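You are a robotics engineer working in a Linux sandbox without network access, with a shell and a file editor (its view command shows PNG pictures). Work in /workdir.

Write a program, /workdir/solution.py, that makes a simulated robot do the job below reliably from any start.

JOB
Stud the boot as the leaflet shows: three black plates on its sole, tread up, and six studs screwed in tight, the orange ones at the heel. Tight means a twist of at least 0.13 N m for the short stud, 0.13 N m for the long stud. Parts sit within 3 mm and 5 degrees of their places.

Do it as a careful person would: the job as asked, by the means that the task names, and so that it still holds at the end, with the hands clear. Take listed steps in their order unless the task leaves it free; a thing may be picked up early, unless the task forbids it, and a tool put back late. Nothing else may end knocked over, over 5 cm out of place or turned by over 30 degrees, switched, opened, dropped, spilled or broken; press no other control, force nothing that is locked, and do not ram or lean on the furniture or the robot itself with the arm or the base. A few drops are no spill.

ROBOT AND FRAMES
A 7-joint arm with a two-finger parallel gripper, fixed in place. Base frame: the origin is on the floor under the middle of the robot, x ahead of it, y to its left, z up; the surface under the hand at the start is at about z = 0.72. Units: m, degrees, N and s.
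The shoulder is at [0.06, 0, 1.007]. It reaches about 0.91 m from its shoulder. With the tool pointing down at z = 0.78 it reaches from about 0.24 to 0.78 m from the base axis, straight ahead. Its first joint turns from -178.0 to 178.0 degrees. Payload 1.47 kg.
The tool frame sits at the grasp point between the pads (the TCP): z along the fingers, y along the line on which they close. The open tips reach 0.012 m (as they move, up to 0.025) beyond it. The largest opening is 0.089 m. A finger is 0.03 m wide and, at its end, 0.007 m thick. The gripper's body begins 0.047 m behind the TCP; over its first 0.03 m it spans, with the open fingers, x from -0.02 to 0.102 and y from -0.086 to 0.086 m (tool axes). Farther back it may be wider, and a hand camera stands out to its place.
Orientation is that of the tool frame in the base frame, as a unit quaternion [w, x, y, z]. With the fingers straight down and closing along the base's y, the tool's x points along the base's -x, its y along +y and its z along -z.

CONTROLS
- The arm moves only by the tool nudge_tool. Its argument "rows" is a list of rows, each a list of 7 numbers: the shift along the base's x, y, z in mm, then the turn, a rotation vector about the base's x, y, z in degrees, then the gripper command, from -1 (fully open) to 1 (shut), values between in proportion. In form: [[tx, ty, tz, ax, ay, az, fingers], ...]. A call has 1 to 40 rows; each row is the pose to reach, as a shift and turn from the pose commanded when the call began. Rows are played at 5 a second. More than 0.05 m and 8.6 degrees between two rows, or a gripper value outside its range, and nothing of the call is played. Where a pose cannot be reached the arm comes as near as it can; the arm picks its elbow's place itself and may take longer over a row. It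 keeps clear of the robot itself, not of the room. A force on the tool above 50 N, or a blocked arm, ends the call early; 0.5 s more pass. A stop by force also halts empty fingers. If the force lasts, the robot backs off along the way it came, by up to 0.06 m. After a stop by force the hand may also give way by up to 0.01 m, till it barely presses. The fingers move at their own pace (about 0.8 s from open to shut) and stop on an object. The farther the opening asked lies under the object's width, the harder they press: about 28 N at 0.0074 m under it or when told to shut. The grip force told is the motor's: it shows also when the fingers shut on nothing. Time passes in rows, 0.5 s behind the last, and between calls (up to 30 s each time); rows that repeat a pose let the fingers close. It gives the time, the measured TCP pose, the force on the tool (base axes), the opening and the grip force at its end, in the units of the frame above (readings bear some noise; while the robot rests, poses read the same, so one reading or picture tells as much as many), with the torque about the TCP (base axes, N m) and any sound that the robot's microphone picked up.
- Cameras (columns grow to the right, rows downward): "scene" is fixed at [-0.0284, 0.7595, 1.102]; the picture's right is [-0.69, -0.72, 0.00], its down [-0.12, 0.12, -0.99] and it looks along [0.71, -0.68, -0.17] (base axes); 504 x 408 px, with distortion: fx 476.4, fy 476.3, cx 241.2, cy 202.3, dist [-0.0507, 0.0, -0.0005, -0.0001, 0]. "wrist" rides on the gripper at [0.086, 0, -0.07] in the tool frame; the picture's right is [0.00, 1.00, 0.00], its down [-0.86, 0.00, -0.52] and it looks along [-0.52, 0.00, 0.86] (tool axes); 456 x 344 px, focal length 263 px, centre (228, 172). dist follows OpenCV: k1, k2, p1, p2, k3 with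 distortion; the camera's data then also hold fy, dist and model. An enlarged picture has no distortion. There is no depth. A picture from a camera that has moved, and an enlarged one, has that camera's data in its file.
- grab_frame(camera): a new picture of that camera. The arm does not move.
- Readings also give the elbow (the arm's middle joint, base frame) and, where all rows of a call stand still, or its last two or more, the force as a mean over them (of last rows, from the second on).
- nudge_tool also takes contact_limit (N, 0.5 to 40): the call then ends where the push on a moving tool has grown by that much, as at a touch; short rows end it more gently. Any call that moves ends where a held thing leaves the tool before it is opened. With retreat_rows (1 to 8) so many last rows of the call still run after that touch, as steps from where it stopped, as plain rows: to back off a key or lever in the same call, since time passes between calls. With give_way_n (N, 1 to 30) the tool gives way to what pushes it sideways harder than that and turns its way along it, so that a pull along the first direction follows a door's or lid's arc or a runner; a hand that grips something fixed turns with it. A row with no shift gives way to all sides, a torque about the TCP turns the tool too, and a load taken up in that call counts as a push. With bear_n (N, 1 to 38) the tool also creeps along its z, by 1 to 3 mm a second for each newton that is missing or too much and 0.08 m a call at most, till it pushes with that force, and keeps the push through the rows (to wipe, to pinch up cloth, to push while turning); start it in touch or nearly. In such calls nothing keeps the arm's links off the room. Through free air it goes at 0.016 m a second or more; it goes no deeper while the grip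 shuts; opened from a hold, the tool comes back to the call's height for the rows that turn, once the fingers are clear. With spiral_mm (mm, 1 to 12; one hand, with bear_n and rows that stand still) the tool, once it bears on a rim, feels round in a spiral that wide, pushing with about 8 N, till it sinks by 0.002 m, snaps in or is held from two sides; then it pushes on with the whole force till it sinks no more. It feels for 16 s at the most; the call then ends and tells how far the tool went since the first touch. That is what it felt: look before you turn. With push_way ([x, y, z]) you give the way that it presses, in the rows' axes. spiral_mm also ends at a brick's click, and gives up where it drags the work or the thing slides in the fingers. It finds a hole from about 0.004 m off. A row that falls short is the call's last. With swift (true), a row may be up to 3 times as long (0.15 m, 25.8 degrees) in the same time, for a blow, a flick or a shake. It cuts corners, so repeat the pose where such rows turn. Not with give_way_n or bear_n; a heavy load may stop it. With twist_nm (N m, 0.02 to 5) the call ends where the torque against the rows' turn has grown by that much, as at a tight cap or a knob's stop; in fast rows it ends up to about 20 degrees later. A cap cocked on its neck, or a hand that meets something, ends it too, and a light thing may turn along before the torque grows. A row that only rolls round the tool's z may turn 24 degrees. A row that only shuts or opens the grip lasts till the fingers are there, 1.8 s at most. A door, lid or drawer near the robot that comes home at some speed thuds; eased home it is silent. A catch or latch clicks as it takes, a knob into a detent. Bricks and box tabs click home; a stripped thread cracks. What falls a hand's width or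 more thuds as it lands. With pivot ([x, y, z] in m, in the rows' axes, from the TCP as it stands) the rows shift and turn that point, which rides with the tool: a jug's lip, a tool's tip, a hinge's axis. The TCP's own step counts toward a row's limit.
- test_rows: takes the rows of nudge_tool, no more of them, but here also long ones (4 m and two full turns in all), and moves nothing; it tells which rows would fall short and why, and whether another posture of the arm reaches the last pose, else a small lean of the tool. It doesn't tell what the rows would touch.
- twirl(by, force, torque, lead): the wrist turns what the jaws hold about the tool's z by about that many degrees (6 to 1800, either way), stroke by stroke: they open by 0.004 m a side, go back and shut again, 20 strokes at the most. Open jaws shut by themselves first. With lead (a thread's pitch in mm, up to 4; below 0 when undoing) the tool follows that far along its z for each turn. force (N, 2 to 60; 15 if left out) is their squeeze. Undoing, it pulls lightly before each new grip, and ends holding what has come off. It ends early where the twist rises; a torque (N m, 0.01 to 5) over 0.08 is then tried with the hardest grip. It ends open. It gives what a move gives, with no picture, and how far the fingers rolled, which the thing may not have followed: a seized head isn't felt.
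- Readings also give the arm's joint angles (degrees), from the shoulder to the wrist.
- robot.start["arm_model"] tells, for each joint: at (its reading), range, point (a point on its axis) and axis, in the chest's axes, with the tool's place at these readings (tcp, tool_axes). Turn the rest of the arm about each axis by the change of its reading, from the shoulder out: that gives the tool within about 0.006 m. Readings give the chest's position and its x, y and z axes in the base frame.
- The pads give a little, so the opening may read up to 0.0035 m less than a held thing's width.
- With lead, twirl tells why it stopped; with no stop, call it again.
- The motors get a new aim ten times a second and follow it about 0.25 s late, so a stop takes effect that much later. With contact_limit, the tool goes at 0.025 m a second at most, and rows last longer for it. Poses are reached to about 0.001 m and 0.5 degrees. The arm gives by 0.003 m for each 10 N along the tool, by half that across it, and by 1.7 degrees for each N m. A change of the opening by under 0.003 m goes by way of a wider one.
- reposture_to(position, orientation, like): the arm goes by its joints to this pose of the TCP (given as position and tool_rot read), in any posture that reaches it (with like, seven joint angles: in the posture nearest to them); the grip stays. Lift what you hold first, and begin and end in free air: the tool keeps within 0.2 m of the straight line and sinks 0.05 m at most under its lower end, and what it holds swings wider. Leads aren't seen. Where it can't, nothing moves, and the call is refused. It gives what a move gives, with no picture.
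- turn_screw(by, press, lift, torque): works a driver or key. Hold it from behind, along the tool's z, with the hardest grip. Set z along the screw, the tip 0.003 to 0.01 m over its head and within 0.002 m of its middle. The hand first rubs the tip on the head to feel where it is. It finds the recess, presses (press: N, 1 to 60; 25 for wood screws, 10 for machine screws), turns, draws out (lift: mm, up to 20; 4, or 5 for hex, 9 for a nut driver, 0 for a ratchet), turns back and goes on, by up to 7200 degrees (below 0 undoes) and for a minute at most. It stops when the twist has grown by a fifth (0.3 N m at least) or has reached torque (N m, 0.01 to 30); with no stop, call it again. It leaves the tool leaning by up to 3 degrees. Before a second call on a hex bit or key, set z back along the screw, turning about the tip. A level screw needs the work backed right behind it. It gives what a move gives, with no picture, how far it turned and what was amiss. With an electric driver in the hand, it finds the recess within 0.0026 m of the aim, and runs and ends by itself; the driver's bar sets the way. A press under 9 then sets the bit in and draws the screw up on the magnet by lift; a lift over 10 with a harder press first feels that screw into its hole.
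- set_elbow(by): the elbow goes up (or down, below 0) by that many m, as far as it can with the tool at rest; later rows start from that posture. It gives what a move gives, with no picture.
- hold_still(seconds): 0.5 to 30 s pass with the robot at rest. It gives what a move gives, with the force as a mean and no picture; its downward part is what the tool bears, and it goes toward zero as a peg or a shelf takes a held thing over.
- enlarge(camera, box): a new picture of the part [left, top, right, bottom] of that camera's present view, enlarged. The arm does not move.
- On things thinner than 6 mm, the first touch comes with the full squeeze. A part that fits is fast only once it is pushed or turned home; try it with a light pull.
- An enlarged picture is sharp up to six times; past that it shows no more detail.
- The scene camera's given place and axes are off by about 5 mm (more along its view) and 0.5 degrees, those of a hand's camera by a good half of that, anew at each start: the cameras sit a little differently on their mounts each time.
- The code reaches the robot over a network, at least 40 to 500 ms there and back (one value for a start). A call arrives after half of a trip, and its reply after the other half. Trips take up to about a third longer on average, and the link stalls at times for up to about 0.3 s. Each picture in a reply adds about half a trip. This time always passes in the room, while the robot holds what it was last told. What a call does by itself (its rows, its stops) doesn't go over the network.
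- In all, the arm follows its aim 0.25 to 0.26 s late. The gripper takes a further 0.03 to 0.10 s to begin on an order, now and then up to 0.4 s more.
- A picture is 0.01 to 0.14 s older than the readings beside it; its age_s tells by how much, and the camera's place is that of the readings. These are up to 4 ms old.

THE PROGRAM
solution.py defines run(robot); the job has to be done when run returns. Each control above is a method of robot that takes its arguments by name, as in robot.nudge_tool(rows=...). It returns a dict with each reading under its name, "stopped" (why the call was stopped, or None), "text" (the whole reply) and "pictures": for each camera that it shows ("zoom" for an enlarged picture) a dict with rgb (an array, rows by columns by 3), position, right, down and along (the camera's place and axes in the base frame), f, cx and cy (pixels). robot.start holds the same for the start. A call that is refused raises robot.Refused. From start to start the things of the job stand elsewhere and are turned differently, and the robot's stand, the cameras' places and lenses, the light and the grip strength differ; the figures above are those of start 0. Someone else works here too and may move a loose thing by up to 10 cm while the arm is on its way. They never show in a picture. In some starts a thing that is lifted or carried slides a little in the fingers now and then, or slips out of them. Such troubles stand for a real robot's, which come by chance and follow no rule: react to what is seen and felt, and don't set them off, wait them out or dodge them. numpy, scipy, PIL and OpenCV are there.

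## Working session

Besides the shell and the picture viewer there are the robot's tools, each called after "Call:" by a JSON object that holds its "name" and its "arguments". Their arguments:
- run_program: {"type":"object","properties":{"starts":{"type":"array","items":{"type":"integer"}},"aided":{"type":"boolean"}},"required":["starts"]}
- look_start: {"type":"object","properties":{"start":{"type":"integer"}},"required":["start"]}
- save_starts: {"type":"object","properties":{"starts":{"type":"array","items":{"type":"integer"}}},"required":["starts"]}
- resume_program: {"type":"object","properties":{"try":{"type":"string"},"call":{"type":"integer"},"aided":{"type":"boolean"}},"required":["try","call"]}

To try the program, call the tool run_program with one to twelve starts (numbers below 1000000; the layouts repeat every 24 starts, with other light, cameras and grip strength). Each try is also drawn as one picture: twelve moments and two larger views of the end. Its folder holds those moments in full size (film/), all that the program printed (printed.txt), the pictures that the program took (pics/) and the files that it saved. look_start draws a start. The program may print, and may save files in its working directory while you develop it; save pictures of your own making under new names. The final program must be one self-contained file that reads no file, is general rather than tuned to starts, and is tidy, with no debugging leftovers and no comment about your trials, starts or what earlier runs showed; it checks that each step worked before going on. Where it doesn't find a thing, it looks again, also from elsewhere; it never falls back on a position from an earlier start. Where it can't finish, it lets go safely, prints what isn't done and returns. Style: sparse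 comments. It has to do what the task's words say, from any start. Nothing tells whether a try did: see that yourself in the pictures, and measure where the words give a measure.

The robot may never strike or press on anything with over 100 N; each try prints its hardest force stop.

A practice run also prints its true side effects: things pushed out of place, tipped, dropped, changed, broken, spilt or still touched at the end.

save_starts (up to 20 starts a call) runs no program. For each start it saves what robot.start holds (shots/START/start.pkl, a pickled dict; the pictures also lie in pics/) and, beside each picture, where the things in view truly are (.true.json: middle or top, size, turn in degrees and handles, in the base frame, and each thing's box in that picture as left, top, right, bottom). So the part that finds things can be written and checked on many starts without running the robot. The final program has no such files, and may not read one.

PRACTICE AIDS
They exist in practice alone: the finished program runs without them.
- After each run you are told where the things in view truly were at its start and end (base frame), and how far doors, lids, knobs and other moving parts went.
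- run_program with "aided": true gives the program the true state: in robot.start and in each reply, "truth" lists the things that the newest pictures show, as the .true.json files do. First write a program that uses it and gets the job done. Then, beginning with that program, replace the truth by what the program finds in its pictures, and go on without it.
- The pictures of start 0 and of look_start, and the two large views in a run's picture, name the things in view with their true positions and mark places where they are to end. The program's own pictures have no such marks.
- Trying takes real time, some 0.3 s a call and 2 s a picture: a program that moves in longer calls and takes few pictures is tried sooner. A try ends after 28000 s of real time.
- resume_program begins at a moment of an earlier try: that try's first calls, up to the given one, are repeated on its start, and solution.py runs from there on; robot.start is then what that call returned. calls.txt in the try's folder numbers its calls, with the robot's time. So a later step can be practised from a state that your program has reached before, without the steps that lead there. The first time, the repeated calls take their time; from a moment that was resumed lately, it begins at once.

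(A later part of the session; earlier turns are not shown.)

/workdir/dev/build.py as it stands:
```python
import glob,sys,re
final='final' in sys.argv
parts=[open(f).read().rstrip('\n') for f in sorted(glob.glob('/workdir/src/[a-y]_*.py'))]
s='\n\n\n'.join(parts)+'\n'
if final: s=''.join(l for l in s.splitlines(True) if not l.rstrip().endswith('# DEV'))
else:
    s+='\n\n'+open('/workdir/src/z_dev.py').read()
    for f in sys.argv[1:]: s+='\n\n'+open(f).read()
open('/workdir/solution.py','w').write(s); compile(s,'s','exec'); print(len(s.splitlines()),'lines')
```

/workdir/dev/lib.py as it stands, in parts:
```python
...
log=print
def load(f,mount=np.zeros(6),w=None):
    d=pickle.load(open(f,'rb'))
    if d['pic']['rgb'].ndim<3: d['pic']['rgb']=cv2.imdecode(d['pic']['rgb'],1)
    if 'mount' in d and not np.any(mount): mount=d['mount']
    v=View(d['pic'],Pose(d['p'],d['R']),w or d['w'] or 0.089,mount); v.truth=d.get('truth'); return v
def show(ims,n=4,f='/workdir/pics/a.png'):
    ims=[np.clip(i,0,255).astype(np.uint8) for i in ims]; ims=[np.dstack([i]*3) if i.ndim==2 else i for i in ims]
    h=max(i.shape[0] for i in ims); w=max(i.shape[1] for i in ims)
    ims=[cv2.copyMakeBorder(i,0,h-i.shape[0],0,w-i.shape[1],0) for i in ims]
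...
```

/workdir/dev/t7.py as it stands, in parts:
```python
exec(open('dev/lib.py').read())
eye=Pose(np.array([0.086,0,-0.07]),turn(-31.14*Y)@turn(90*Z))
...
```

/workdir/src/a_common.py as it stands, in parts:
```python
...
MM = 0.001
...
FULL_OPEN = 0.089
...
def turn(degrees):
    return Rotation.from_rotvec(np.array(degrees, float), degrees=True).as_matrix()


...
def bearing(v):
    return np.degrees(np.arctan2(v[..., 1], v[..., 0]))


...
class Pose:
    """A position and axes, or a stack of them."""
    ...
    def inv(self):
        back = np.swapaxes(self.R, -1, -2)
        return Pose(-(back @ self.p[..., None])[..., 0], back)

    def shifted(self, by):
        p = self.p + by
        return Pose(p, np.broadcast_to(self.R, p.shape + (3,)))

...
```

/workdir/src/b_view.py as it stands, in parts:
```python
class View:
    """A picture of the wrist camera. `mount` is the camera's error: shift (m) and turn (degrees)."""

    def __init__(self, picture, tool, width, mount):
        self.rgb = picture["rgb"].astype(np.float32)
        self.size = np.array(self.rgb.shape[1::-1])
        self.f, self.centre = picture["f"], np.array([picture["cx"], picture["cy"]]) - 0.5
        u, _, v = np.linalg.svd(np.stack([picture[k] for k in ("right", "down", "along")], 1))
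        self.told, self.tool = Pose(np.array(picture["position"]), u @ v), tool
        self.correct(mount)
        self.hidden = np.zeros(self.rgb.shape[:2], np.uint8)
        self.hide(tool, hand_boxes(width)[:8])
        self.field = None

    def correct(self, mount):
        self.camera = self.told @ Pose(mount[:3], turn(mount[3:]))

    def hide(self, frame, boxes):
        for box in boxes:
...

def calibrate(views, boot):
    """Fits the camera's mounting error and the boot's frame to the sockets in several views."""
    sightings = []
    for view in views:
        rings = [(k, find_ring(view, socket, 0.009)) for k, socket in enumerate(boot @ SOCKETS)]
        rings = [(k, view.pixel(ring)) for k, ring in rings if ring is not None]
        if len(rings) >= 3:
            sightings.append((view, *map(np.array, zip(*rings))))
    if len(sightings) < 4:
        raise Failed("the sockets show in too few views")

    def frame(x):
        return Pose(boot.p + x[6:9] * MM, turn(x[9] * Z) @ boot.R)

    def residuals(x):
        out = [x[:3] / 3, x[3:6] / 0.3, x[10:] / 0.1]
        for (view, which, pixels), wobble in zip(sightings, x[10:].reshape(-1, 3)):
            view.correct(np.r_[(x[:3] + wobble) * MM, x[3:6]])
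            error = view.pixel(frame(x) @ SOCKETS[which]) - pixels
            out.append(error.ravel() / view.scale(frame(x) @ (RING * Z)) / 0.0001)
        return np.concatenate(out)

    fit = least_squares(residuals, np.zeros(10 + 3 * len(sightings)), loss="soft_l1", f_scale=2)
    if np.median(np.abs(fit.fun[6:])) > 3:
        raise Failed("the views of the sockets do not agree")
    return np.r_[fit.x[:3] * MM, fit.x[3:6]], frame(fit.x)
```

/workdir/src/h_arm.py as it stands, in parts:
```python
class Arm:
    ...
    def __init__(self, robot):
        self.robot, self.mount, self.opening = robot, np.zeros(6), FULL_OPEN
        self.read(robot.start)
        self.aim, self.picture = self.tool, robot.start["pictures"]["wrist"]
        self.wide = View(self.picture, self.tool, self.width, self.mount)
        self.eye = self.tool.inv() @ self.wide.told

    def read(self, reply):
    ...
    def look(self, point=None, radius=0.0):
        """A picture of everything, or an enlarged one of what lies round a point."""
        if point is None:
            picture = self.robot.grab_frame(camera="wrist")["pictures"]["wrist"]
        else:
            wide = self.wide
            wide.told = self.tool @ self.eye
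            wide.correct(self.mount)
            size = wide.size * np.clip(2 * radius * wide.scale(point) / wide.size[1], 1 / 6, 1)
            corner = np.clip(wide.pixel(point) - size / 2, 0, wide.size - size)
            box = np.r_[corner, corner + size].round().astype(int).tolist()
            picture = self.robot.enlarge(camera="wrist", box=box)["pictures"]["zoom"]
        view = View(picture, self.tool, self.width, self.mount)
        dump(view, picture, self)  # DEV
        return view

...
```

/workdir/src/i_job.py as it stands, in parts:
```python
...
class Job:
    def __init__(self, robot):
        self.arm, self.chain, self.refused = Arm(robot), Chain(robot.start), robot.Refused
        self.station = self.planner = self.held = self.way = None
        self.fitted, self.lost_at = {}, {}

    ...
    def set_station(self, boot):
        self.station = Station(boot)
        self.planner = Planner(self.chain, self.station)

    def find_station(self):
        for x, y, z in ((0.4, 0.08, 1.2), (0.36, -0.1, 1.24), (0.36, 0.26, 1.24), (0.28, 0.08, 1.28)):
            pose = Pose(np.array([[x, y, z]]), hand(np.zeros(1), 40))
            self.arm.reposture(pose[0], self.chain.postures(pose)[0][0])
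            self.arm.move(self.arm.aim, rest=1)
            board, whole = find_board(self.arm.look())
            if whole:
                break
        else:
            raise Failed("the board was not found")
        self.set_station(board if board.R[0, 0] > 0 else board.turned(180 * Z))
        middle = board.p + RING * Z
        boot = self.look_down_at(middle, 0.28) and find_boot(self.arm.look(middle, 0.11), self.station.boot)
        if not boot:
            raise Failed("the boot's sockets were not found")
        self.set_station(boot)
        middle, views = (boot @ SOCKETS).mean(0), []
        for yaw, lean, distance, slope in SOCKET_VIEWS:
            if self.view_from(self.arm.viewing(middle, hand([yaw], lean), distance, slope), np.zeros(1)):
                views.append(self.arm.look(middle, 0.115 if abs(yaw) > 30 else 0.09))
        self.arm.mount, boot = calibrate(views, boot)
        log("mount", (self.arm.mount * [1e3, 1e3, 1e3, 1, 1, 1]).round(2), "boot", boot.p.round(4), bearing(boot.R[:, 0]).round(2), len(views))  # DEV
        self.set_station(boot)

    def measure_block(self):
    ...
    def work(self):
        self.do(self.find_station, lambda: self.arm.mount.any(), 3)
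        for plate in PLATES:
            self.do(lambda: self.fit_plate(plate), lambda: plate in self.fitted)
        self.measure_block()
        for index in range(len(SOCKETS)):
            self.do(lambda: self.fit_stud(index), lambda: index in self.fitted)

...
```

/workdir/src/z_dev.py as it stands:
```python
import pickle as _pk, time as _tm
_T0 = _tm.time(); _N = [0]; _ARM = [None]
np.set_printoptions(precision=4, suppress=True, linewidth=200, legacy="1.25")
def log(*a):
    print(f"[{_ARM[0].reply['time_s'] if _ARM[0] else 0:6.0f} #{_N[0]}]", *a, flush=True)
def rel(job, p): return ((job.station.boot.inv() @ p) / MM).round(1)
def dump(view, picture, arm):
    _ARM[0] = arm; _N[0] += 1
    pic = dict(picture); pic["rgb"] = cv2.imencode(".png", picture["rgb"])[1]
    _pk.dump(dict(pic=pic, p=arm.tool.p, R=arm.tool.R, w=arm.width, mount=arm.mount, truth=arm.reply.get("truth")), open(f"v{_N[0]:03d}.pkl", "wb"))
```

```bash
cd /workdir && python3 - <<'E'
def sub(f,a,b):
    s=open(f).read(); assert s.count(a)==1,(f,a,s.count(a)); open(f,'w').write(s.replace(a,b))
sub('src/b_view.py','''    """A picture of the wrist camera. `mount` is the camera's error: shift (m) and turn (degrees)."""

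    def __init__(self, picture, tool, width, mount):''','''    """A picture of the wrist camera. `eye` is the camera's pose in the tool frame."""

    def __init__(self, picture, tool, width, eye):''')
sub('src/b_view.py','''        u, _, v = np.linalg.svd(np.stack([picture[k] for k in ("right", "down", "along")], 1))
        self.told, self.tool = Pose(np.array(picture["position"]), u @ v), tool
        self.correct(mount)
''','''        self.tool, self.camera = tool, tool @ eye
''')
sub('src/b_view.py','''    def correct(self, mount):
        self.camera = self.told @ Pose(mount[:3], turn(mount[3:]))

''','')
sub('src/b_view.py','''def calibrate(views, boot):
    """Fits the camera's mounting error and the boot's frame to the sockets in several views."""''','''def calibrate(views, eye, boot):
    """Fits the camera's pose on the hand and the boot's frame to the sockets in several views."""''')
sub('src/b_view.py','''    def frame(x):''','''    def mounted(x):
        return eye @ Pose(x[:3] * MM, turn(x[3:6]))

    def frame(x):''')
sub('src/b_view.py','''x[10:] / 0.1]''','''x[10:] / 0.15]''')
sub('src/b_view.py','''            view.correct(np.r_[(x[:3] + wobble) * MM, x[3:6]])''','''            view.camera = view.tool.shifted(wobble * MM) @ mounted(x)''')
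sub('src/b_view.py','''    return np.r_[fit.x[:3] * MM, fit.x[3:6]], frame(fit.x)''','''    log("calibration", fit.x[:10].round(2), np.median(np.abs(fit.fun[6:])).round(2), np.abs(fit.x[10:]).max().round(2))  # DEV
    return mounted(fit.x), frame(fit.x)''')
sub('src/h_arm.py','''        self.robot, self.mount, self.opening = robot, np.zeros(6), FULL_OPEN
        self.read(robot.start)
        self.aim, self.picture = self.tool, robot.start["pictures"]["wrist"]
        self.wide = View(self.picture, self.tool, self.width, self.mount)
        self.eye = self.tool.inv() @ self.wide.told
''','''        self.robot, self.opening, self.offsets = robot, FULL_OPEN, []
        self.read(robot.start)
        self.aim, picture = self.tool, robot.start["pictures"]["wrist"]
        u, _, v = np.linalg.svd(np.stack([picture[k] for k in ("right", "down", "along")], 1))
        self.eye = self.tool.inv() @ Pose(np.array(picture["position"]), u @ v)
        self.nominal, self.wide = self.eye.p, View(picture, self.tool, self.width, self.eye)
''')
sub('src/h_arm.py','''            wide.told = self.tool @ self.eye
            wide.correct(self.mount)
''','''            wide.camera = self.tool @ self.eye
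''')
sub('src/h_arm.py','''        view = View(picture, self.tool, self.width, self.mount)
''','''        view = View(picture, self.tool, self.width, self.eye)
''')
s=open('src/h_arm.py').read()
s=s.replace("self.robot, self.opening, self.offsets = robot, FULL_OPEN, []","self.robot, self.opening = robot, FULL_OPEN").replace("        self.nominal, self.wide = self.eye.p, View(picture, self.tool, self.width, self.eye)\n","        self.wide = View(picture, self.tool, self.width, self.eye)\n")
open('src/h_arm.py','w').write(s)
sub('src/i_job.py','''        self.arm.mount, boot = calibrate(views, boot)
        log("mount", (self.arm.mount * [1e3, 1e3, 1e3, 1, 1, 1]).round(2), "boot", boot.p.round(4), bearing(boot.R[:, 0]).round(2), len(views))  # DEV
        self.set_station(boot)
''','''        self.arm.eye, boot = calibrate(views, self.arm.eye, boot)
        log("boot", boot.p.round(4), bearing(boot.R[:, 0]).round(2), len(views))  # DEV
        self.set_station(boot)
        self.calibrated = True
''')
sub('src/i_job.py','''lambda: self.arm.mount.any(), 3)''','''lambda: self.calibrated, 3)''')
sub('src/i_job.py','''        self.fitted, self.lost_at = {}, {}''','''        self.calibrated, self.fitted, self.lost_at = False, {}, {}''')
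sub('src/z_dev.py','''mount=arm.mount''','''eye=(arm.eye.p, arm.eye.R)''')
sub('dev/lib.py','''    if 'mount' in d and not np.any(mount): mount=d['mount']
    v=View(d['pic'],Pose(d['p'],d['R']),w or d['w'] or 0.089,mount); v.truth=d.get('truth'); return v''','''    if 'mount' in d and not np.any(mount): mount=d['mount']
    tool=Pose(d['p'],d['R']); pic=d['pic']
    u,_,vv=np.linalg.svd(np.stack([pic[k] for k in ("right","down","along")],1)); told=Pose(np.array(pic['position']),u@vv)
    eye=Pose(*d['eye']) if 'eye' in d else tool.inv()@told@Pose(mount[:3],turn(mount[3:]))
    v=View(pic,tool,w or d['w'] or 0.089,eye); v.truth=d.get('truth'); v.told=told; v.d=d; return v''')
E
python3 dev/build.py
```

```text
1471 lines
```

Call:
{"name": "run_program", "arguments": {"starts": [0,8,18], "aided": true}}

```text
start 0: the program ran to its end; ended at 1974 s after 759 calls; force stops 0; side effects: none; picture: runs/012_start0/film.png
truly, at the start (base frame, m): toe plate middle [0.58, 0.21, 0.746], turned -2.0 degrees; heel plate middle [0.66, 0.216, 0.746], turned 3.0 degrees; ball plate middle [0.74, 0.208, 0.746], turned 0.0 degrees; short stud middle [0.512, -0.214, 0.742], turned 7.0 degrees; short stud middle [0.667, -0.24, 0.748], turned -73.0 degrees; short stud middle [0.672, -0.339, 0.739], turned 170.0 degrees; short stud middle [0.718, -0.338, 0.739], turned 10.0 degrees; long stud middle [0.522, -0.342, 0.745], turned -147.0 degrees; long stud middle [0.717, -0.195, 0.74], turned 178.0 degrees; boot on its last middle [0.655, -0.03, 0.818], turned -90.0 degrees
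truly, at the end (base frame, m): toe plate middle [0.653, -0.099, 0.902], turned -90.0 degrees; heel plate middle [0.655, 0.073, 0.902], turned -90.0 degrees; ball plate middle [0.655, -0.048, 0.902], turned -90.0 degrees; short stud middle [0.681, -0.098, 0.911], turned -109.0 degrees; short stud middle [0.631, -0.048, 0.911], turned -50.0 degrees; short stud middle [0.679, -0.048, 0.911], turned -51.0 degrees; short stud middle [0.625, -0.098, 0.911], turned 131.0 degrees; long stud middle [0.634, 0.072, 0.913], turned -161.0 degrees; long stud middle [0.677, 0.072, 0.913], turned 138.0 degrees; boot on its last middle [0.655, -0.03, 0.818], turned -90.0 degrees; boot stud work board middle [0.655, -0.03, 0.731], turned -90.0 degrees
0.  0.  0.] [ 0.  -0.2 -0.1] [56.3   0.75] 0.0166
[  1774 #128]  carry stand_in_hole [ -48.8 -210.9   53.1] 0 [-25.  35.  -0.  94.   0.  51.   5.]
[  1786 #128]    settle 4 [0.1 0.1 0.3] 0.17
[  1788 #128]    lowered [-0.4  0.6 -0.6] [-0.1, 0.2, -0.6]
[  1793 #129]   inspect [ -50.6 -209.5   27.5] ('short stud', 0, array([ -50.1, -209.9,   28. ]), -1)
[  1793 #129]  grasp short stud t0 [ -50.1 -209.9   28. ] cost 1.3 w17 play 4.5 slant 0 lean 0 [-25.  34.  -0.  95.   0.  51.   5.]
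[  1800 #130]   inspect [ -50.1 -209.9   28. ] ('short stud', 0, array([ -49.7, -210.1,   28. ]), -1)
[  1800 #130]  grasp short stud t0 [ -49.7 -210.1   28. ] cost 1.3 w17 play 4.5 slant 0 lean 0 [-25.  34.  -0.  95.   0.  51.   5.]
[  1810 #130]    settle 2 [ 0. -0. -0.] 0.13
[  1811 #130]    at grasp [-0.6 -0.6 -0.1]
[  1813 #130]    width 0.0168
[  1816 #131]   in hand [-0.4 -0.   0. ] [ 0.  -0.1 -0.2] [50.35  0.73] 0.0168
[  1816 #131]  carry screw [ 25.6 -68.6 218.8] 0 [-9. 33.  0. 72. -0. 76. -1.]
[  1824 #132]   in hand [ 0. -0.  0.] [0.  0.1 0.1] [47.22  0.71] 0.0168
[  1824 #132]  carry screw [ 25.6 -68.6 218.8] 0 [-9. 33.  0. 72. -0. 76. -1.]
[  1835 #132]    settle 4 [ 0.4 -0.1 -0.6] 0.64
[  1837 #132]    stopped: stopped in row 4: the force on the tool changed by as much as was asked; the commanded pose now lies on the row's line, as far along as the tool got [-0.7, 0.1, 0.6]
[  1837 #132]    touch [ 0.1 -0.2  0.1] [-0.7, 0.1, 0.6]
[  1895 #132]    twirl {'by': 900, 'lead': 1.0, 'torque': 0.2} {'time_s': 1895.0, 'position': [0.6811, -0.098, 0.9359], 'ft_force': [0.4, -0.2, -1.0], 'moment': [0.01, 0.01, 0.03], 'gripper_width': 0.0261, 'fingers rolled': 900.0, 'strokes': 7}
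[  1895 #133]   stud [0.  0.1 3. ] [62.41  0.69]
[  1954 #133]    twirl {'by': 900, 'lead': 1.0, 'torque': 0.2} {'time_s': 1954.1, 'position': [0.6811, -0.0979, 0.9331], 'ft_force': [0.6, 0.1, 0.0], 'moment': [0.0, 0.0, -0.01], 'gripper_width': 0.0261, 'fingers rolled': 900.0, 'strokes': 7}
[  1954 #134]   stud [-0.  -0.1  0.5] [66.08  0.71]
[  1966 #134]    stopped: the twist at the wrist rose to the torque asked for [0.0, -0.2, -0.2]
[  1966 #134]    twirl {'by': 900, 'lead': 1.0, 'torque': 0.2} {'time_s': 1966.1, 'position': [0.6813, -0.0983, 0.9331], 'ft_force': [0.0, -0.2, -0.2], 'moment': [-0.03, 0.01, 0.03], 'gripper_width': 0.0261, 'fingers rolled': 2.0, 'strokes': 2}
[  1966 #135]   stud [-0.  -0.1  0.4] [61.47  0.68]
[  1970 #136]   stud [-0.  -0.1  0.5] [61.14  0.66]
The boot is studded.

start 8: the program ran to its end; ended at 3500 s after 2299 calls; force stops 0; side effects: none; picture: runs/012_start8/film.png
truly, at the start (base frame, m): toe plate middle [0.53, 0.36, 0.746], turned -2.0 degrees; heel plate middle [0.61, 0.365, 0.746], turned 3.0 degrees; ball plate middle [0.69, 0.358, 0.746], turned 0.0 degrees; short stud middle [0.512, -0.071, 0.742], turned -45.0 degrees; short stud middle [0.608, -0.049, 0.742], turned -37.0 degrees; short stud middle [0.602, -0.229, 0.729], turned 44.0 degrees; short stud middle [0.655, -0.253, 0.729], turned 65.0 degrees; long stud middle [0.518, -0.206, 0.745], turned -1.0 degrees; long stud middle [0.735, -0.115, 0.745], turned -82.0 degrees; boot on its last middle [0.605, 0.12, 0.818], turned -90.0 degrees
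truly, at the end (base frame, m): toe plate middle [0.603, 0.059, 0.908], turned -91.0 degrees; heel plate middle [0.605, 0.223, 0.902], turned -90.0 degrees; ball plate middle [0.605, 0.102, 0.902], turned -90.0 degrees; short stud middle [0.512, -0.071, 0.742], turned -45.0 degrees; short stud middle [0.608, -0.049, 0.742], turned -37.0 degrees; short stud middle [0.602, -0.23, 0.729], turned 44.0 degrees; short stud middle [0.655, -0.253, 0.729], turned 65.0 degrees; long stud middle [0.518, -0.206, 0.745], turned -1.0 degrees; long stud middle [0.735, -0.115, 0.745], turned -82.0 degrees; boot on its last middle [0.605, 0.12, 0.818], turned -90.0 degrees; boot stud work board middle [0.605, 0.12, 0.731], turned -90.0 degrees
3 189. ] cost 1.1 w38 play 4.5 slant 0 lean 0 [ 6. 14.  0. 97. -1. 69.  8.]
[  3318 #815]   inspect [ -2.7 -61.3 189. ] None
[  3323 #817]   inspect [91.9 15.4 25. ] None
[  3339 #820]   inspect [ -87.8 -205.9   25. ] None
[  3357 #823]   inspect [   8.8 -178.2   25. ] None
[  3357 #824]   inspect [  22.8 -142.2   25. ] None
[  3357 #825]   inspect [  42.8 -298.2   25. ] None
[  3357 #826]   inspect [ 72.8 -36.2  25. ] None
[  3365 #826]    posture off [ 42.  -1.   0. 123. -25.  32.  44.] [ 14.6  -1.6  27.5 123.3 -23.6  31.7  43. ]
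[  3373 #829]   inspect [ -25. -125.  190.] None
[  3373 #830]   inspect [-25. -75. 190.] ('toe plate', 0, array([ -2. , -61.5, 189. ]), -1)
[  3373 #830]  grasp toe plate t0 [ -2.  -61.5 189. ] cost 1.1 w38 play 4.5 slant 0 lean 0 [ 6. 14.  0. 97. -1. 69.  8.]
[  3379 #831]   inspect [ -2.  -61.5 189. ] None
[  3384 #833]   inspect [86.3 21.8 25. ] None
[  3390 #833]    posture off [ 26. -26.  -0. 132.  76. -11. -62.] [ 26.6 -26.8  -1.3 133.3  69.3 -11.3 -56.1]
[  3400 #836]   inspect [ -84.1 -204.5   25. ] None
[  3406 #836]    posture off [-29. -35.  -0. 142. -73.  -8.  58.] [-29.2 -36.    0.7 143.5 -64.9  -8.2  50.6]
[  3414 #837]    posture off [-31. -23.   1. 129. -71.  -9.  56.] [-31.7 -23.2   2.  131.3 -61.8  -9.   47.2]
[  3418 #839]   inspect [   8.9 -180.8   25. ] None
[  3418 #840]   inspect [ 72.9 -34.8  25. ] None
[  3418 #841]   inspect [  22.9 -140.8   25. ] None
[  3424 #841]    posture off [ 42.  -1.   0. 123. -25.  32.  44.] [ 14.9  -1.5  27.3 123.1 -23.5  32.4  42.9]
[  3434 #844]   inspect [ -25. -125.  190.] None
[  3434 #845]   inspect [-25. -75. 190.] ('toe plate', 0, array([ -2.7, -61.4, 189. ]), -1)
[  3434 #845]  grasp toe plate t0 [ -2.7 -61.4 189. ] cost 1.1 w38 play 4.5 slant 0 lean 0 [ 6. 14.  0. 97. -0. 69.  7.]
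[  3440 #846]   inspect [ -2.7 -61.4 189. ] None
[  3445 #848]   inspect [91.2 15.7 25. ] None
[  3461 #851]   inspect [ -85.5 -205.8   25. ] None
[  3478 #854]   inspect [   9.3 -180.9   25. ] None
[  3482 #854]    posture off [ 42.  -1.   0. 123. -25.  32.  44.] [ 12.8  -1.6  29.6 123.2 -23.9  32.2  43.8]
[  3491 #857]   inspect [ -25. -125.  190.] None
[  3491 #858]   inspect [-25. -75. 190.] ('toe plate', 0, array([ -2.7, -61.4, 189. ]), -1)
[  3491 #858]  grasp toe plate t0 [ -2.7 -61.4 189. ] cost 1.1 w38 play 4.5 slant 0 lean 0 [ 6. 14.  0. 97. -0. 69.  7.]
[  3497 #859]   inspect [ -2.7 -61.4 189. ] None
Trying again: the toe plate could not be lined up
Not done: too many attempts

start 18: the program crashed; ended at 832 s after 485 calls; force stops 0; side effects: boot stud5 is still touched; picture: runs/012_start18/film.png
truly, at the start (base frame, m): toe plate middle [0.53, 0.46, 0.746], turned -2.0 degrees; heel plate middle [0.61, 0.465, 0.746], turned 3.0 degrees; ball plate middle [0.69, 0.458, 0.746], turned 0.0 degrees; short stud middle [0.506, 0.002, 0.742], turned 72.0 degrees; short stud middle [0.616, 0.047, 0.739], turned 99.0 degrees; short stud middle [0.604, -0.146, 0.731], turned -78.0 degrees; short stud middle [0.731, -0.104, 0.742], turned -74.0 degrees; long stud middle [0.551, -0.161, 0.734], turned 168.0 degrees; long stud middle [0.682, 0.039, 0.745], turned 156.0 degrees; boot on its last middle [0.605, 0.22, 0.818], turned -90.0 degrees; boot stud work board middle [0.605, 0.22, 0.731], turned -90.0 degrees
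truly, at the end (base frame, m): toe plate middle [0.603, 0.151, 0.902], turned 90.0 degrees; heel plate middle [0.605, 0.322, 0.902], turned -90.0 degrees; ball plate middle [0.605, 0.202, 0.902], turned -90.0 degrees; short stud middle [0.506, 0.002, 0.742], turned 72.0 degrees; short stud middle [0.616, 0.047, 0.739], turned 98.0 degrees; short stud middle [0.604, -0.146, 0.731], turned -78.0 degrees; short stud middle [0.731, -0.104, 0.742], turned -74.0 degrees; long stud middle [0.4, -0.101, 0.778], turned 68.0 degrees; long stud middle [0.584, 0.322, 0.913], turned -133.0 degrees; yellow duster middle [0.535, -0.348, 0.74]; boot stud work board middle [0.605, 0.22, 0.731], turned -90.0 degrees; boot on its last middle [0.605, 0.22, 0.818], turned -90.0 degrees; blue duster middle [0.721, -0.355, 0.74]
g again: it found no way there; nothing moved
[   798 #76]  carry stand_in_hole [ -41.9 -224.4   46. ] 74 [ -21.   68.   -0.   58.   43.  116. -145.]
Trying again: it found no way there; nothing moved
[   798 #76]  carry stand_in_hole [ -41.9 -224.4   46. ] 74 [ -21.   68.   -0.   58.   43.  116. -145.]
Trying again: it found no way there; nothing moved
[   798 #76]  carry stand_in_hole [ -41.9 -224.4   46. ] 74 [ -21.   68.   -0.   58.   43.  116. -145.]
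Trying again: it found no way there; nothing moved
[   798 #76]  carry stand_in_hole [ -41.9 -224.4   46. ] 74 [ -21.   68.   -0.   58.   43.  116. -145.]
Trying again: it found no way there; nothing moved
[   798 #76]  carry stand_in_hole [ -41.9 -224.4   46. ] 74 [ -21.   68.   -0.   58.   43.  116. -145.]
Trying again: it found no way there; nothing moved
[   798 #76]  carry stand_in_hole [ -41.9 -224.4   46. ] 74 [ -21.   68.   -0.   58.   43.  116. -145.]
Trying again: it found no way there; nothing moved
Not done: too many attempts
[   798 #76]  carry stand_in_hole [ -41.9 -224.4   46. ] 74 [ -21.   68.   -0.   58.   43.  116. -145.]
Traceback (most recent call last):
  File "solution.py", line 1459, in run
    job.finish()
    ~~~~~~~~~~^^
  File "solution.py", line 1448, in finish
    self.recover()
    ~~~~~~~~~~~~^^
  File "solution.py", line 1426, in recover
    self.carry(self.interim)
    ~~~~~~~~~~^^^^^^^^^^^^^^
  File "solution.py", line 1298, in carry
    self.travel(way.posture, way.standoff)
    ~~~~~~~~~~~^^^^^^^^^^^^^^^^^^^^^^^^^^^
  File "solution.py", line 1107, in travel
    self.arm.reposture(pose if pose and stop is posture else self.chain.forward(stop)[0], stop)
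    ~~~~~~~~~~~~~~~~~~^^^^^^^^^^^^^^^^^^^^^^^^^^^^^^^^^^^^^^^^^^^^^^^^^^^^^^^^^^^^^^^^^^^^^^^^^
  File "solution.py", line 1049, in reposture
    self.read(self.robot.reposture_to(position=pose.p.tolist(), orientation=quaternion.tolist(), like=like.tolist()))
              ~~~~~~~~~~~~~~~~~~~~~~~^^^^^^^^^^^^^^^^^^^^^^^^^^^^^^^^^^^^^^^^^^^^^^^^^^^^^^^^^^^^^^^^^^^^^^^^^^^^^^^
Refused: it found no way there; nothing moved
```

```bash
cd /workdir && cut -c1-210 runs/012_start0/printed.txt | sed -e "s/stopped in row \([0-9]*\): the force on the tool changed by as much as was asked; the commanded pose now lies on the row's line, as far along as the tool got/TOUCH row \1/" -e "s/{'by.*'position'/ pos/" | head -230
```

```text
[    39 #10] calibration [ 0.58  3.01  3.03  0.07  0.18 -0.27 -3.   -1.49 -0.02  0.33] 0.41 0.26
[    39 #10] boot [ 0.6553 -0.0298  0.72  ] 0.05 8
[    47 #12]   inspect [  8.3 242.3  25. ] ('heel plate', 0, array([  5.2, 245. ,  25. ]), 93)
[    47 #13]   inspect [ 82.3 236.3  25. ] ('ball plate', 0, array([ 85.4, 237.7,  25. ]), 90)
[    47 #14]   inspect [-71.7 248.3  25. ] ('toe plate', 0, array([-74.8, 239.6,  25. ]), 88)
[    47 #14]  grasp heel plate t0 [  5.2 245.   25. ] cost 1.3 w46 play 4.5 slant 0 lean 0 [ 20.  42.  -0.  82.   0.  56. -73.]
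[    59 #15]   inspect [  5.2 245.   25. ] ('heel plate', 0, array([  4.8, 245.2,  25. ]), 93)
[    59 #15]  grasp heel plate t0 [  4.8 245.2  25. ] cost 0.0 w46 play 4.5 slant 0 lean 0 [ 20.  42.  -0.  83.   0.  56. -73.]
[    71 #15]    settle 4 [-0.2 -0.8 -1. ] 0.26
[    72 #15]    at grasp [-0.2 -0.9  0.3]
[    74 #15]    width 0.046
[    77 #16]   in hand [-0.2 -0.2 -0. ] [-0.4 -0.4  0.3] [164.55   0.85] 0.046
[    77 #16]  carry seat [ -1.  101.9 201.9] 1 [ 7. 25. -0. 84.  0. 70.  6.]
[    83 #17]   in hand [-0. -0. -0.] [-0.1  0.3 -0.1] [155.04   0.82] 0.046
[    83 #17]  carry seat [ -0.9 101.8 201.8] 0 [ 7. 25. -0. 84.  0. 70.  6.]
[    94 #17]    settle 4 [-0.  -0.8 -0.4] 0.08
[    95 #17]    stopped: TOUCH row 4 [0.0, 0.3, -0.2]
[    95 #17]    lowered [-0.1 -0.4  7.1] [0.0, 0.3, -0.2]
[   100 #17]    stopped: TOUCH row 3 [-0.4, 0.7, 0.3]
[   100 #17]    lowered [ 0.7 -0.1  7.7] [-0.4, 0.7, 0.3]
[   104 #17]    stopped: TOUCH row 5 [-0.5, 0.1, -0.4]
[   104 #17]    lowered [-0.2  0.8  6.8] [-0.5, 0.1, -0.4]
[   109 #17]    lowered [-0.5  0.5 -0. ] [0.3, 0.1, 0.3]
[   114 #18]   seated? heel plate [-0.3  0.  -0. ] [-0.  -0.4  0.2] [198.11   0.83]
[   114 #18]  grasp ball plate t0 [ 85.4 237.7  25. ] cost 1.5 w38 play 4.5 slant 5 lean 5 [ 15.  61.  -0.  48.   5.  70. -77.]
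[   122 #19]   inspect [ 85.4 237.7  25. ] ('ball plate', 0, array([ 84.8, 237.7,  25. ]), 90)
[   122 #19]  grasp ball plate t0 [ 84.8 237.7  25. ] cost 0.2 w38 play 4.5 slant 0 lean 0 [ 17.  63.  -0.  44.   0.  72. -73.]
[   135 #19]    settle 4 [0.3 0.2 0.1] 0.22
[   136 #19]    at grasp [-0.1  0.2  0.9]
[   138 #19]    width 0.0379
[   141 #20]   in hand [-0.5 -0.1 -0.1] [ 0.2 -0.6 -0.1] [171.48   0.86] 0.0379
[   141 #20]  carry seat [  0.3 -18.1 203.4] 1 [-5. 25.  0. 85. -0. 70. -4.]
[   149 #21]   in hand [-0.   0.   3.5] [-0.3  0.4  0. ] [156.33   0.8 ] 0.0379
[   149 #21]  carry seat [  0.5 -18.2 206.9] 0 [-5. 25. -0. 84.  0. 71. -5.]
[   160 #21]    settle 4 [-0.4 -0.5 -0.1] 0.34
[   162 #21]    stopped: TOUCH row 4 [0.1, -0.7, -0.5]
[   162 #21]    lowered [-0.3 -0.2  6.4] [0.1, -0.7, -0.5]
[   166 #21]    stopped: TOUCH row 4 [-0.4, -0.2, 0.6]
[   166 #21]    lowered [ 1.2 -0.3  7.9] [-0.4, -0.2, 0.6]
[   171 #21]    stopped: TOUCH row 5 [-0.3, -0.6, -1.9]
[   171 #21]    lowered [-0.1  0.7  6.4] [-0.3, -0.6, -1.9]
[   176 #21]    stopped: TOUCH row 5 [1.2, 0.1, -1.7]
[   176 #21]    lowered [-0.8  0.2  5.9] [1.2, 0.1, -1.7]
[   180 #21]    stopped: TOUCH row 6 [0.3, 0.0, -0.8]
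[   180 #21]    lowered [-0.4 -1.   7. ] [0.3, 0.0, -0.8]
Trying again: the ball plate does not go over its sockets
[   183 #21]  carry lay_down [-209.7 -240.6   30.3] 0 [-35.  17.   0. 128.  -0.  35.  25.]
[   189 #22]   in hand [ 0. -0.  0.] [-0.  -0.1  0. ] [187.97   0.9 ] 0.0379
[   189 #22]  carry lay_down [-209.7 -240.6   30.3] 0 [-35.  17.   0. 128.  -0.  35.  25.]
[   200 #22]    settle 4 [-0.3 -0.7 -0.4] 0.39
[   202 #22]    stopped: TOUCH row 4 [0.1, -0.7, 1.1]
[   206 #23]   inspect [-210.2 -240.9    4. ] ('ball plate', 0, array([-209.9, -241.2,    3.9]), 120)
[   206 #23]  grasp ball plate t0 [-209.9 -241.2    3.9] cost 0.1 w38 play 4.5 slant 0 lean 0 [-35.  16.   0. 128.  -0.  36.  25.]
[   212 #24]   inspect [-209.9 -241.2    3.9] ('ball plate', 0, array([-209.9, -241.4,    3.9]), 120)
[   212 #24]  grasp ball plate t0 [-209.9 -241.4    3.9] cost 0.1 w38 play 4.5 slant 0 lean 0 [-35.  16.   0. 128.  -0.  35.  25.]
[   224 #24]    settle 4 [-0.1  0.5  0.4] 0.4
[   225 #24]    at grasp [-0.   0.7  0.3]
[   227 #24]    width 0.0378
[   230 #25]   in hand [-0.6 -0.   0.1] [-0.  -0.3 -0.1] [183.12   0.9 ] 0.0378
[   230 #25]  carry seat [ -0.3 -18.1 203. ] 0 [-5. 25. -0. 85.  0. 70. -5.]
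[   236 #26]   in hand [-0.5  0.   2.3] [-0.1 -0.3  0.1] [152.51   0.8 ] 0.0378
[   236 #26]  carry seat [  0.1 -18.2 205.3] 1 [-5. 25. -0. 85.  0. 70. -5.]
[   242 #26]    settle 0 [-0.3 -0.2  0.1] 0.31
[   244 #26]    lowered [-0.5 -0.1 -0.1] [0.3, -0.2, 1.4]
[   249 #27]   seated? ball plate [-0.2 -0.2 -0.3] [-0.2 -0.2 -0.2] [209.44   0.85]
[   249 #27]  grasp toe plate t0 [-74.8 239.6  25. ] cost 1.2 w38 play 4.5 slant 0 lean 0 [ 22.  28.  -0. 106.   0.  47. -66.]
[   256 #28]   inspect [-74.8 239.6  25. ] ('toe plate', 0, array([-75.1, 239.8,  25. ]), 88)
[   256 #28]  grasp toe plate t0 [-75.1 239.8  25. ] cost 0.0 w38 play 4.5 slant 0 lean 0 [ 22.  28.  -0. 106.   0.  46. -66.]
[   268 #28]    settle 4 [-0.2 -0.2  0.4] 0.16
[   269 #28]    at grasp [-0.1 -0.1  0.5]
[   271 #28]    width 0.0379
[   274 #29]   in hand [-0.2 -0.   0. ] [-0.  -0.4 -0.1] [184.28   0.87] 0.0379
[   274 #29]  carry seat [ -2.7 -68.5 203.1] 0 [-9. 26. -0. 83.  0. 70. -9.]
[   281 #30]   in hand [ 0.3 -0.1  0.1] [ 0.3  0.4 -0. ] [182.87   0.87] 0.0379
[   281 #30]  carry seat [ -2.8 -68.5 203.1] 0 [-9. 26.  0. 83. -0. 71. -9.]
[   292 #30]    settle 4 [-0.1 -0.3  0.5] 0.57
[   294 #30]    lowered [-0.2  0.3  0.2] [-0.6, 0.5, 1.2]
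[   299 #31]   seated? toe plate [-0.5  0.2 -0.9] [ 1.6 -0.1  0.2] [223.49   0.86]
[   305 #32] block [-0.2 -0.1 -0.2] (379.3401780701591, 0.8345388706343653)
[   311 #34]   inspect [  61.9 -164.8   19. ] ('long stud', 103, array([  61.4, -165. ,   19.5]), -83)
[   311 #35]   inspect [-132.1 -310.8   19. ] ('long stud', 0, array([-133.3, -312. ,   24.8]), 33)
[   311 #36]   inspect [  59.9 -302.8   19. ] ('short stud', 90, array([  62.1, -308.1,   19.5]), 37)
[   311 #37]   inspect [  13.9 -206.8   19. ] ('short stud', 0, array([  11.6, -209.8,   28. ]), 47)
[   311 #38]   inspect [  15.9 -308.8   19. ] ('short stud', 90, array([  16.5, -309.5,   19.5]), -53)
[   311 #39]   inspect [-144.1 -182.8   19. ] ('short stud', 0, array([-143.5, -184. ,   22. ]), 8)
[   311 #39]  grasp long stud t0 [-133.3 -312.    24.8] cost 2.3 w17 play 4.5 slant 0 lean 0 [-37.  30.  -0. 102.   0.  48. -39.]
[   330 #40]   inspect [-133.3 -312.    24.8] ('long stud', 0, array([-133.4, -311.9,   24.8]), 35)
[   330 #40]  grasp long stud t0 [-133.4 -311.9   24.8] cost 1.3 w17 play 4.5 slant 0 lean 0 [-37.  30.   0. 102.  -0.  48. -41.]
[   344 #40]    settle 4 [-0.   0.5  0.3] 0.14
[   345 #40]    at grasp [-0.6 -0.4 -0. ]
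[   347 #40]    width 0.0168
[   350 #41]   in hand [-0.3 -0.  -0. ] [-0.  -0.2  1. ] [47.38  0.69] 0.0168
[   350 #41]  carry screw [-22.  102.2 218.9] 0 [ 7. 21.  0. 89. -0. 70.  1.]
[   357 #42]   in hand [ 0. -0. -0.] [0.  0.1 0. ] [49.88  0.71] 0.0168
[   357 #42]  carry screw [-22.1 102.2 218.9] 0 [ 7. 21.  0. 89. -0. 70.  1.]
[   368 #42]    settle 4 [-0.4  0.1 -0.3] 0.58
[   370 #42]    stopped: TOUCH row 4 [0.4, 0.5, 0.4]
[   370 #42]    touch [-0.4 -0.3 -0.5] [0.4, 0.5, 0.4]
[   428 #42]    twirl  pos: [0.6333, 0.0723, 0.9365], 'ft_force': [0.0, 1.4, 0.2], 'moment': [0.01, -0.01, 0.01], 'gripper_width': 0.0262, 'finger
[   428 #43]   stud [-0.   0.1  3.3] [73.8   0.75]
[   488 #43]    twirl  pos: [0.6332, 0.072, 0.9337], 'ft_force': [-0.4, 0.3, 0.2], 'moment': [0.0, -0.01, 0.01], 'gripper_width': 0.0262, 'fingers
[   488 #44]   stud [ 0.  -0.   0.7] [74.44  0.76]
[   500 #44]    stopped: the twist at the wrist rose to the torque asked for [0.7, 0.2, 0.8]
[   500 #44]    twirl  pos: [0.6335, 0.0722, 0.9337], 'ft_force': [0.7, 0.2, 0.8], 'moment': [-0.01, -0.04, 0.01], 'gripper_width': 0.0262, 'finge
[   500 #45]   stud [-0.   0.   0.6] [66.99  0.71]
[   504 #46]   stud [-0.  -0.   0.9] [79.54  0.77]
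[   504 #46]  grasp long stud t103 [  61.4 -165.    19.5] cost 15.4 w20 play 2.0 slant -115 lean 12 [-21.  64.  -0.  43.  11.  79.  60.]
[   514 #47]   inspect [  61.4 -165.    19.5] ('long stud', 103, array([  61.9, -165.4,   19.5]), -84)
[   514 #47]  grasp long stud t103 [  61.9 -165.4   19.5] cost 14.3 w20 play 2.0 slant -115 lean 12 [-21.  64.  -0.  43.  11.  78.  60.]
[   526 #47]    settle 4 [-0.3 -0.  -0.4] 0.28
[   527 #47]    at grasp [-0.2 -0.1 -0.7]
[   528 #47]    width 0.0195
[   532 #48]   in hand [ 0.  -0.   0.1] [-0.1 -0.7  0.2] [61.83  0.78] 0.0195
[   532 #48]  carry lay_down [-213.6 -320.9   30.8] 11 [-43.  22.  -2. 122.  20.  32. 104.]
[   538 #49]   in hand [-0. -0.  0.] [-0.1  0.1  0.1] [63.7  0.8] 0.0195
[   538 #49]  carry lay_down [-213.7 -320.9   30.8] 11 [-43.  22.  -2. 122.  20.  32. 104.]
[   550 #49]    settle 4 [-0.8  0.1  0.1] 0.36
[   556 #50]   inspect [-210.1 -319.3    8.8] ('long stud', 103, array([-210.1, -318.9,    8.5]), -165)
[   556 #50]  grasp long stud t103 [-210.1 -318.9    8.5] cost 9.3 w20 play 4.5 slant 90 lean 13 [-38.  29.   0. 106. -13.  54. -44.]
[   565 #51]   inspect [-210.1 -318.9    8.5] ('long stud', 103, array([-209.8, -318.9,    8.5]), -165)
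[   565 #51]  grasp long stud t103 [-209.8 -318.9    8.5] cost 8.0 w20 play 4.5 slant 90 lean 13 [-38.  29.   0. 106. -13.  54. -44.]
[   577 #51]    settle 4 [ 0.3 -0.1  0.3] 0.23
[   578 #51]    at grasp [ 0.6 -0.   0.3]
[   580 #51]    width 0.0197
[   583 #52]   in hand [ 0.3 -0.   0.1] [-0.   0.6 -0.2] [61.22  0.69] 0.0197
[   583 #52]  carry stand_in_hole [ -58.7 -224.7   45.9] 74 [ -48.   57.   -0.   79.   66.   90. -139.]
[   591 #53]   in hand [ 0.2 -0.1  0.1] [-0.   0.5  0.5] [63.69  0.72] 0.0197
[   591 #53]  carry stand_in_hole [ -58.6 -224.9   45.9] 74 [ -48.   57.   -0.   79.   66.   90. -139.]
[   598 #53]    settle 1 [ 0.1 -0.2 -0.2] 0.15
[   600 #53]    stopped: TOUCH row 6 [0.2, 0.4, 0.5]
[   600 #53]    lowered [-0.8  0.2 -0.1] [0.2, 0.4, 0.5]
[   605 #54]   inspect [ -49.4 -207.1   33.2] ('long stud', 0, array([ -50.5, -209.2,   30.8]), -1)
[   605 #54]  grasp long stud t0 [ -50.5 -209.2   30.8] cost 2.5 w17 play 4.5 slant 0 lean 0 [-25.  34.  -0.  95.   0.  51. -54.]
[   614 #55]   inspect [ -50.5 -209.2   30.8] ('long stud', 0, array([ -51. , -209.8,   30.8]), 57)
[   614 #55]  grasp long stud t0 [ -51.  -209.8   30.8] cost 1.3 w17 play 4.5 slant 0 lean 0 [-25.  34.  -0.  95.   0.  51. -52.]
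[   628 #55]    settle 4 [ 0.  -0.5 -0. ] 0.18
[   629 #55]    at grasp [-0.6  0.  -0.3]
[   631 #55]    width 0.0175
[   634 #56]   in hand [ 0.1 -0.  -0. ] [-0.  -0.6 -1.3] [55.17  0.71] 0.0175
[   634 #56]  carry screw [ 20.8 102.1 218.6] 0 [ 7. 30.  0. 75. -0. 74.  1.]
[   643 #57]   in hand [-1.1 -0.   1.4] [ 0.3 -0.4  1.5] [65.5   0.77] 0.0175
[   643 #57]  carry screw [ 21.9 102.2 220. ] 0 [ 7. 31.  0. 75. -0. 75.  1.]
[   654 #57]    settle 4 [ 1.1  0.8 -0.2] 0.04
[   656 #57]    stopped: TOUCH row 6 [-2.4, -0.9, 1.6]
[   656 #57]    touch [-0.4 -0.1 -1.4] [-2.4, -0.9, 1.6]
[   714 #57]    twirl  pos: [0.6772, 0.0725, 0.9365], 'ft_force': [0.2, 0.1, 0.4], 'moment': [-0.01, 0.01, 0.01], 'gripper_width': 0.026, 'fingers
[   714 #58]   stud [-0.   0.   2.9] [80.26  0.79]
[   773 #58]    twirl  pos: [0.677, 0.0724, 0.9347], 'ft_force': [-0.2, 0.2, -0.8], 'moment': [0.0, -0.01, 0.03], 'gripper_width': 0.026, 'fingers
[   773 #59]   stud [0.  0.  0.4] [81.12  0.8 ]
[   786 #59]    stopped: the twist at the wrist rose to the torque asked for [0.3, 0.3, 0.0]
[   786 #59]    twirl  pos: [0.6772, 0.0722, 0.9346], 'ft_force': [0.3, 0.3, 0.0], 'moment': [0.02, -0.01, -0.03], 'gripper_width': 0.026, 'finger
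[   786 #60]   stud [-0.  -0.   0.5] [78.13  0.78]
[   790 #61]   stud [-0.  -0.   0.6] [84.9  0.8]
[   790 #61]  grasp short stud t0 [  11.6 -209.8   28. ] cost 2.1 w17 play 4.5 slant 0 lean 0 [-23.  47.  -0.  74.  -0.  60.  20.]
[   803 #62]   inspect [  11.6 -209.8   28. ] ('short stud', 0, array([  11.9, -210. ,   28. ]), 45)
[   803 #62]  grasp short stud t0 [  11.9 -210.    28. ] cost 1.3 w17 play 4.5 slant 0 lean 0 [-23.  47.  -0.  74.   0.  60.  22.]
[   810 #62]    settle 0 [-0.3 -0.2 -0. ] 0.3
[   812 #62]    at grasp [-0.5 -0.1 -0. ]
[   813 #62]    width 0.0172
[   817 #63]   in hand [ 0.1 -0.1  0. ] [-0.   0.1 -0.7] [58.09  0.76] 0.0172
[   817 #63]  carry screw [-24.6 -18.1 218.9] 0 [-5. 20.  0. 91. -0. 69. -0.]
[   825 #64]   in hand [-1.7  0.   4.1] [-0.   0.4  0.4] [62.11  0.77] 0.0167
[   825 #64]  carry stand_in_hole [ -48.8 -210.9   55.1] 1 [-25.  35.  -0.  94.   0.  51.   5.]
[   831 #65]   in hand [ 0.  0. -0.] [-0.   0.1 -0.1] [62.43  0.77] 0.0167
[   831 #65]  carry stand_in_hole [ -48.8 -210.9   55.1] 1 [-25.  35.  -0.  94.   0.  51.   5.]
[   839 #65]    settle 2 [ 0.2 -0.2  0.2] 0.16
[   841 #65]    stopped: TOUCH row 4 [-0.9, 0.0, -0.8]
[   841 #65]    lowered [ 0.3 -0.1  4.2] [-0.9, 0.0, -0.8]
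[   846 #65]    stopped: TOUCH row 4 [-1.1, 0.2, 0.5]
[   846 #65]    lowered [ 0.3 -0.   4.3] [-1.1, 0.2, 0.5]
[   851 #65]    lowered [-0.   0.3 -1.1] [-0.7, 0.0, 0.2]
[   855 #66]   inspect [ -50.2 -209.8   27. ] ('short stud', 0, array([ -49.5, -210.4,   28. ]), 1)
[   855 #66]  grasp short stud t0 [ -49.5 -210.4   28. ] cost 1.3 w17 play 4.5 slant 0 lean 0 [-25.  34.  -0.  95.   0.  51.   3.]
[   866 #67]   inspect [ -49.5 -210.4   28. ] ('short stud', 0, array([ -49.3, -210.5,   28. ]), 0)
[   866 #67]  grasp short stud t0 [ -49.3 -210.5   28. ] cost 1.3 w17 play 4.5 slant 0 lean 0 [-25.  34.  -0.  95.   0.  51.   5.]
[   880 #67]    settle 4 [ 0.1  0.5 -0.5] 0.24
[   882 #67]    at grasp [0.2 0.3 0.7]
[   883 #67]    width 0.0171
[   886 #68]   in hand [-0.9 -0.   0. ] [-0.1 -0.2  0.6] [62.3   0.78] 0.0171
[   886 #68]  carry screw [-23.2 -18.2 219.6] 0 [-5. 20.  0. 90. -0. 69. -0.]
[   894 #69]   in hand [-0. -0.  0.] [-0.1 -0.2  0. ] [58.13  0.75] 0.0171
[   894 #69]  carry screw [-23.2 -18.2 219.6] 0 [-5. 20.  0. 90. -0. 69. -0.]
[   900 #69]    settle 0 [-0.1  0.1 -0. ] 0.25
[   902 #69]    stopped: TOUCH row 7 [0.1, 0.3, 0.7]
[   902 #69]    touch [ 0.2  0.2 -1.3] [0.1, 0.3, 0.7]
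[   959 #69]    twirl  pos: [0.6315, -0.0481, 0.9362], 'ft_force': [-0.5, -0.2, 0.5], 'moment': [-0.01, -0.03, 0.03], 'gripper_width': 0.0261, 'fi
[   959 #70]   stud [-0.  -0.   2.8] [67.57  0.72]
[  1010 #70]    twirl  pos: [0.631, -0.0479, 0.9338], 'ft_force': [-0.5, -0.7, 0.3], 'moment': [0.02, 0.0, -0.01], 'gripper_width': 0.0261, 'fing
[  1010 #71]   stud [0.  0.  0.6] [66.4   0.72]
[  1030 #71]    stopped: the twist at the wrist rose to the torque asked for [-0.3, 0.5, -1.0]
[  1030 #71]    twirl  pos: [0.6312, -0.0481, 0.9338], 'ft_force': [-0.3, 0.5, -1.0], 'moment': [0.02, 0.02, 0.0], 'gripper_width': 0.0261, 'fing
[  1030 #72]   stud [0.  0.  0.4] [58.24  0.67]
[  1034 #73]   stud [-0.   0.1  0.3] [70.24  0.71]
[  1034 #73]  grasp short stud t0 [-143.5 -184.    22. ] cost 2.3 w17 play 4.5 slant 0 lean 0 [-25.  18.   0. 121.   0.  41.  -3.]
[  1045 #74]   inspect [-143.5 -184.    22. ] ('short stud', 0, array([-143.4, -184. ,   22. ]), 9)
[  1045 #74]  grasp short stud t0 [-143.4 -184.    22. ] cost 1.3 w17 play 4.5 slant 0 lean 0 [-25.  18.   0. 121.  -0.  41.  -4.]
[  1052 #74]    settle 0 [ 0.3  0.2 -0.1] 0.24
[  1053 #74]    at grasp [0.1 0.2 0.1]
[  1055 #74]    width 0.0001
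Trying again: the fingers did not close on the short stud
[  1060 #74]  grasp short stud t90 [  16.5 -309.5   19.5] cost 8.9 w20 play 4.5 slant 90 lean 0 [-30.  60.   0.  52.  -0.  69.  71.]
[  1066 #75]   inspect [  16.5 -309.5   19.5] ('short stud', 90, array([  16.3, -309.5,   19.5]), 71)
[  1066 #75]  grasp short stud t90 [  16.3 -309.5   19.5] cost 7.8 w20 play 4.5 slant 90 lean 0 [-30.  60.  -0.  51.   0.  69.  70.]
[  1078 #75]    settle 4 [ 0.2  0.2 -0. ] 0.27
[  1080 #75]    at grasp [0.2 0.1 0.3]
[  1081 #75]    width 0.0196
[  1084 #76]   in hand [-0.1 -0.  -0. ] [-0.  -0.2 -0.2] [54.58  0.67] 0.0196
[  1084 #76]  carry stand_in_hole [ -58.5 -224.4   45.9] 74 [ -48.   57.   -0.   79.   66.   90. -139.]
[  1094 #77]   in hand [-0.2 -0.   0. ] [-0.  -0.   0.1] [69.73  0.77] 0.0196
[  1094 #77]  carry stand_in_hole [ -58.4 -224.4   45.9] 74 [ -48.   57.   -0.   79.   66.   90. -139.]
[  1103 #77]    settle 3 [-0.   0.3  0.1] 0.33
[  1105 #77]    lowered [ 0.3 -0.4 -0.4] [0.8, 0.0, 2.9]
[  1110 #78]   inspect [ -48.7 -208.2   30. ] ('short stud', 0, array([ -49.4, -209.5,   28. ]), -2)
[  1110 #78]  grasp short stud t0 [ -49.4 -209.5   28. ] cost 2.5 w17 play 4.5 slant 0 lean 0 [-25.  34.  -0.  95.   0.  51. -54.]
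[  1120 #79]   inspect [ -49.4 -209.5   28. ] ('short stud', 0, array([ -49.5, -209.5,   28. ]), 57)
[  1120 #79]  grasp short stud t0 [ -49.5 -209.5   28. ] cost 1.3 w17 play 4.5 slant 0 lean 0 [-25.  34.  -0.  95.   0.  51. -52.]
[  1128 #79]    settle 1 [-0.3 -0.2  0.1] 0.18
[  1130 #79]    at grasp [-0.3 -0.2 -0.7]
[  1131 #79]    width 0.0171
[  1134 #80]   in hand [ 0.1 -0.   0. ] [ 0.  -0.2 -0.8] [47.99  0.7 ] 0.0171
[  1134 #80]  carry screw [ 23.4 -18.1 218.2] 0 [-4. 31.  0. 75. -0. 74. -0.]
[  1142 #81]   in hand [ 0.1 -0.   0. ] [ 0.   0.1 -0. ] [48.08  0.68] 0.0171
[  1142 #81]  carry screw [ 23.3 -18.1 218.3] 0 [-4. 30.  0. 75. -0. 74. -0.]
[  1153 #81]    settle 4 [-0.3  0.3 -0. ] 0.33
[  1154 #81]    stopped: TOUCH row 4 [0.4, 0.7, 0.6]
[  1154 #81]    touch [ 0.4 -0.2  0.4] [0.4, 0.7, 0.6]
[  1212 #81]    twirl  pos: [0.6792, -0.0479, 0.9367], 'ft_force': [0.7, -0.9, 0.0], 'moment': [-0.02, 0.0, 0.0], 'gripper_width': 0.0259, 'finge
[  1212 #82]   stud [0.  0.  2.9] [67.1   0.72]
[  1271 #82]    twirl  pos: [0.6794, -0.048, 0.9341], 'ft_force': [-0.3, 0.1, 0.4], 'moment': [0.02, -0.01, 0.03], 'gripper_width': 0.0259, 'fing
[  1271 #83]   stud [-0.  -0.   0.8] [64.11  0.7 ]
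```

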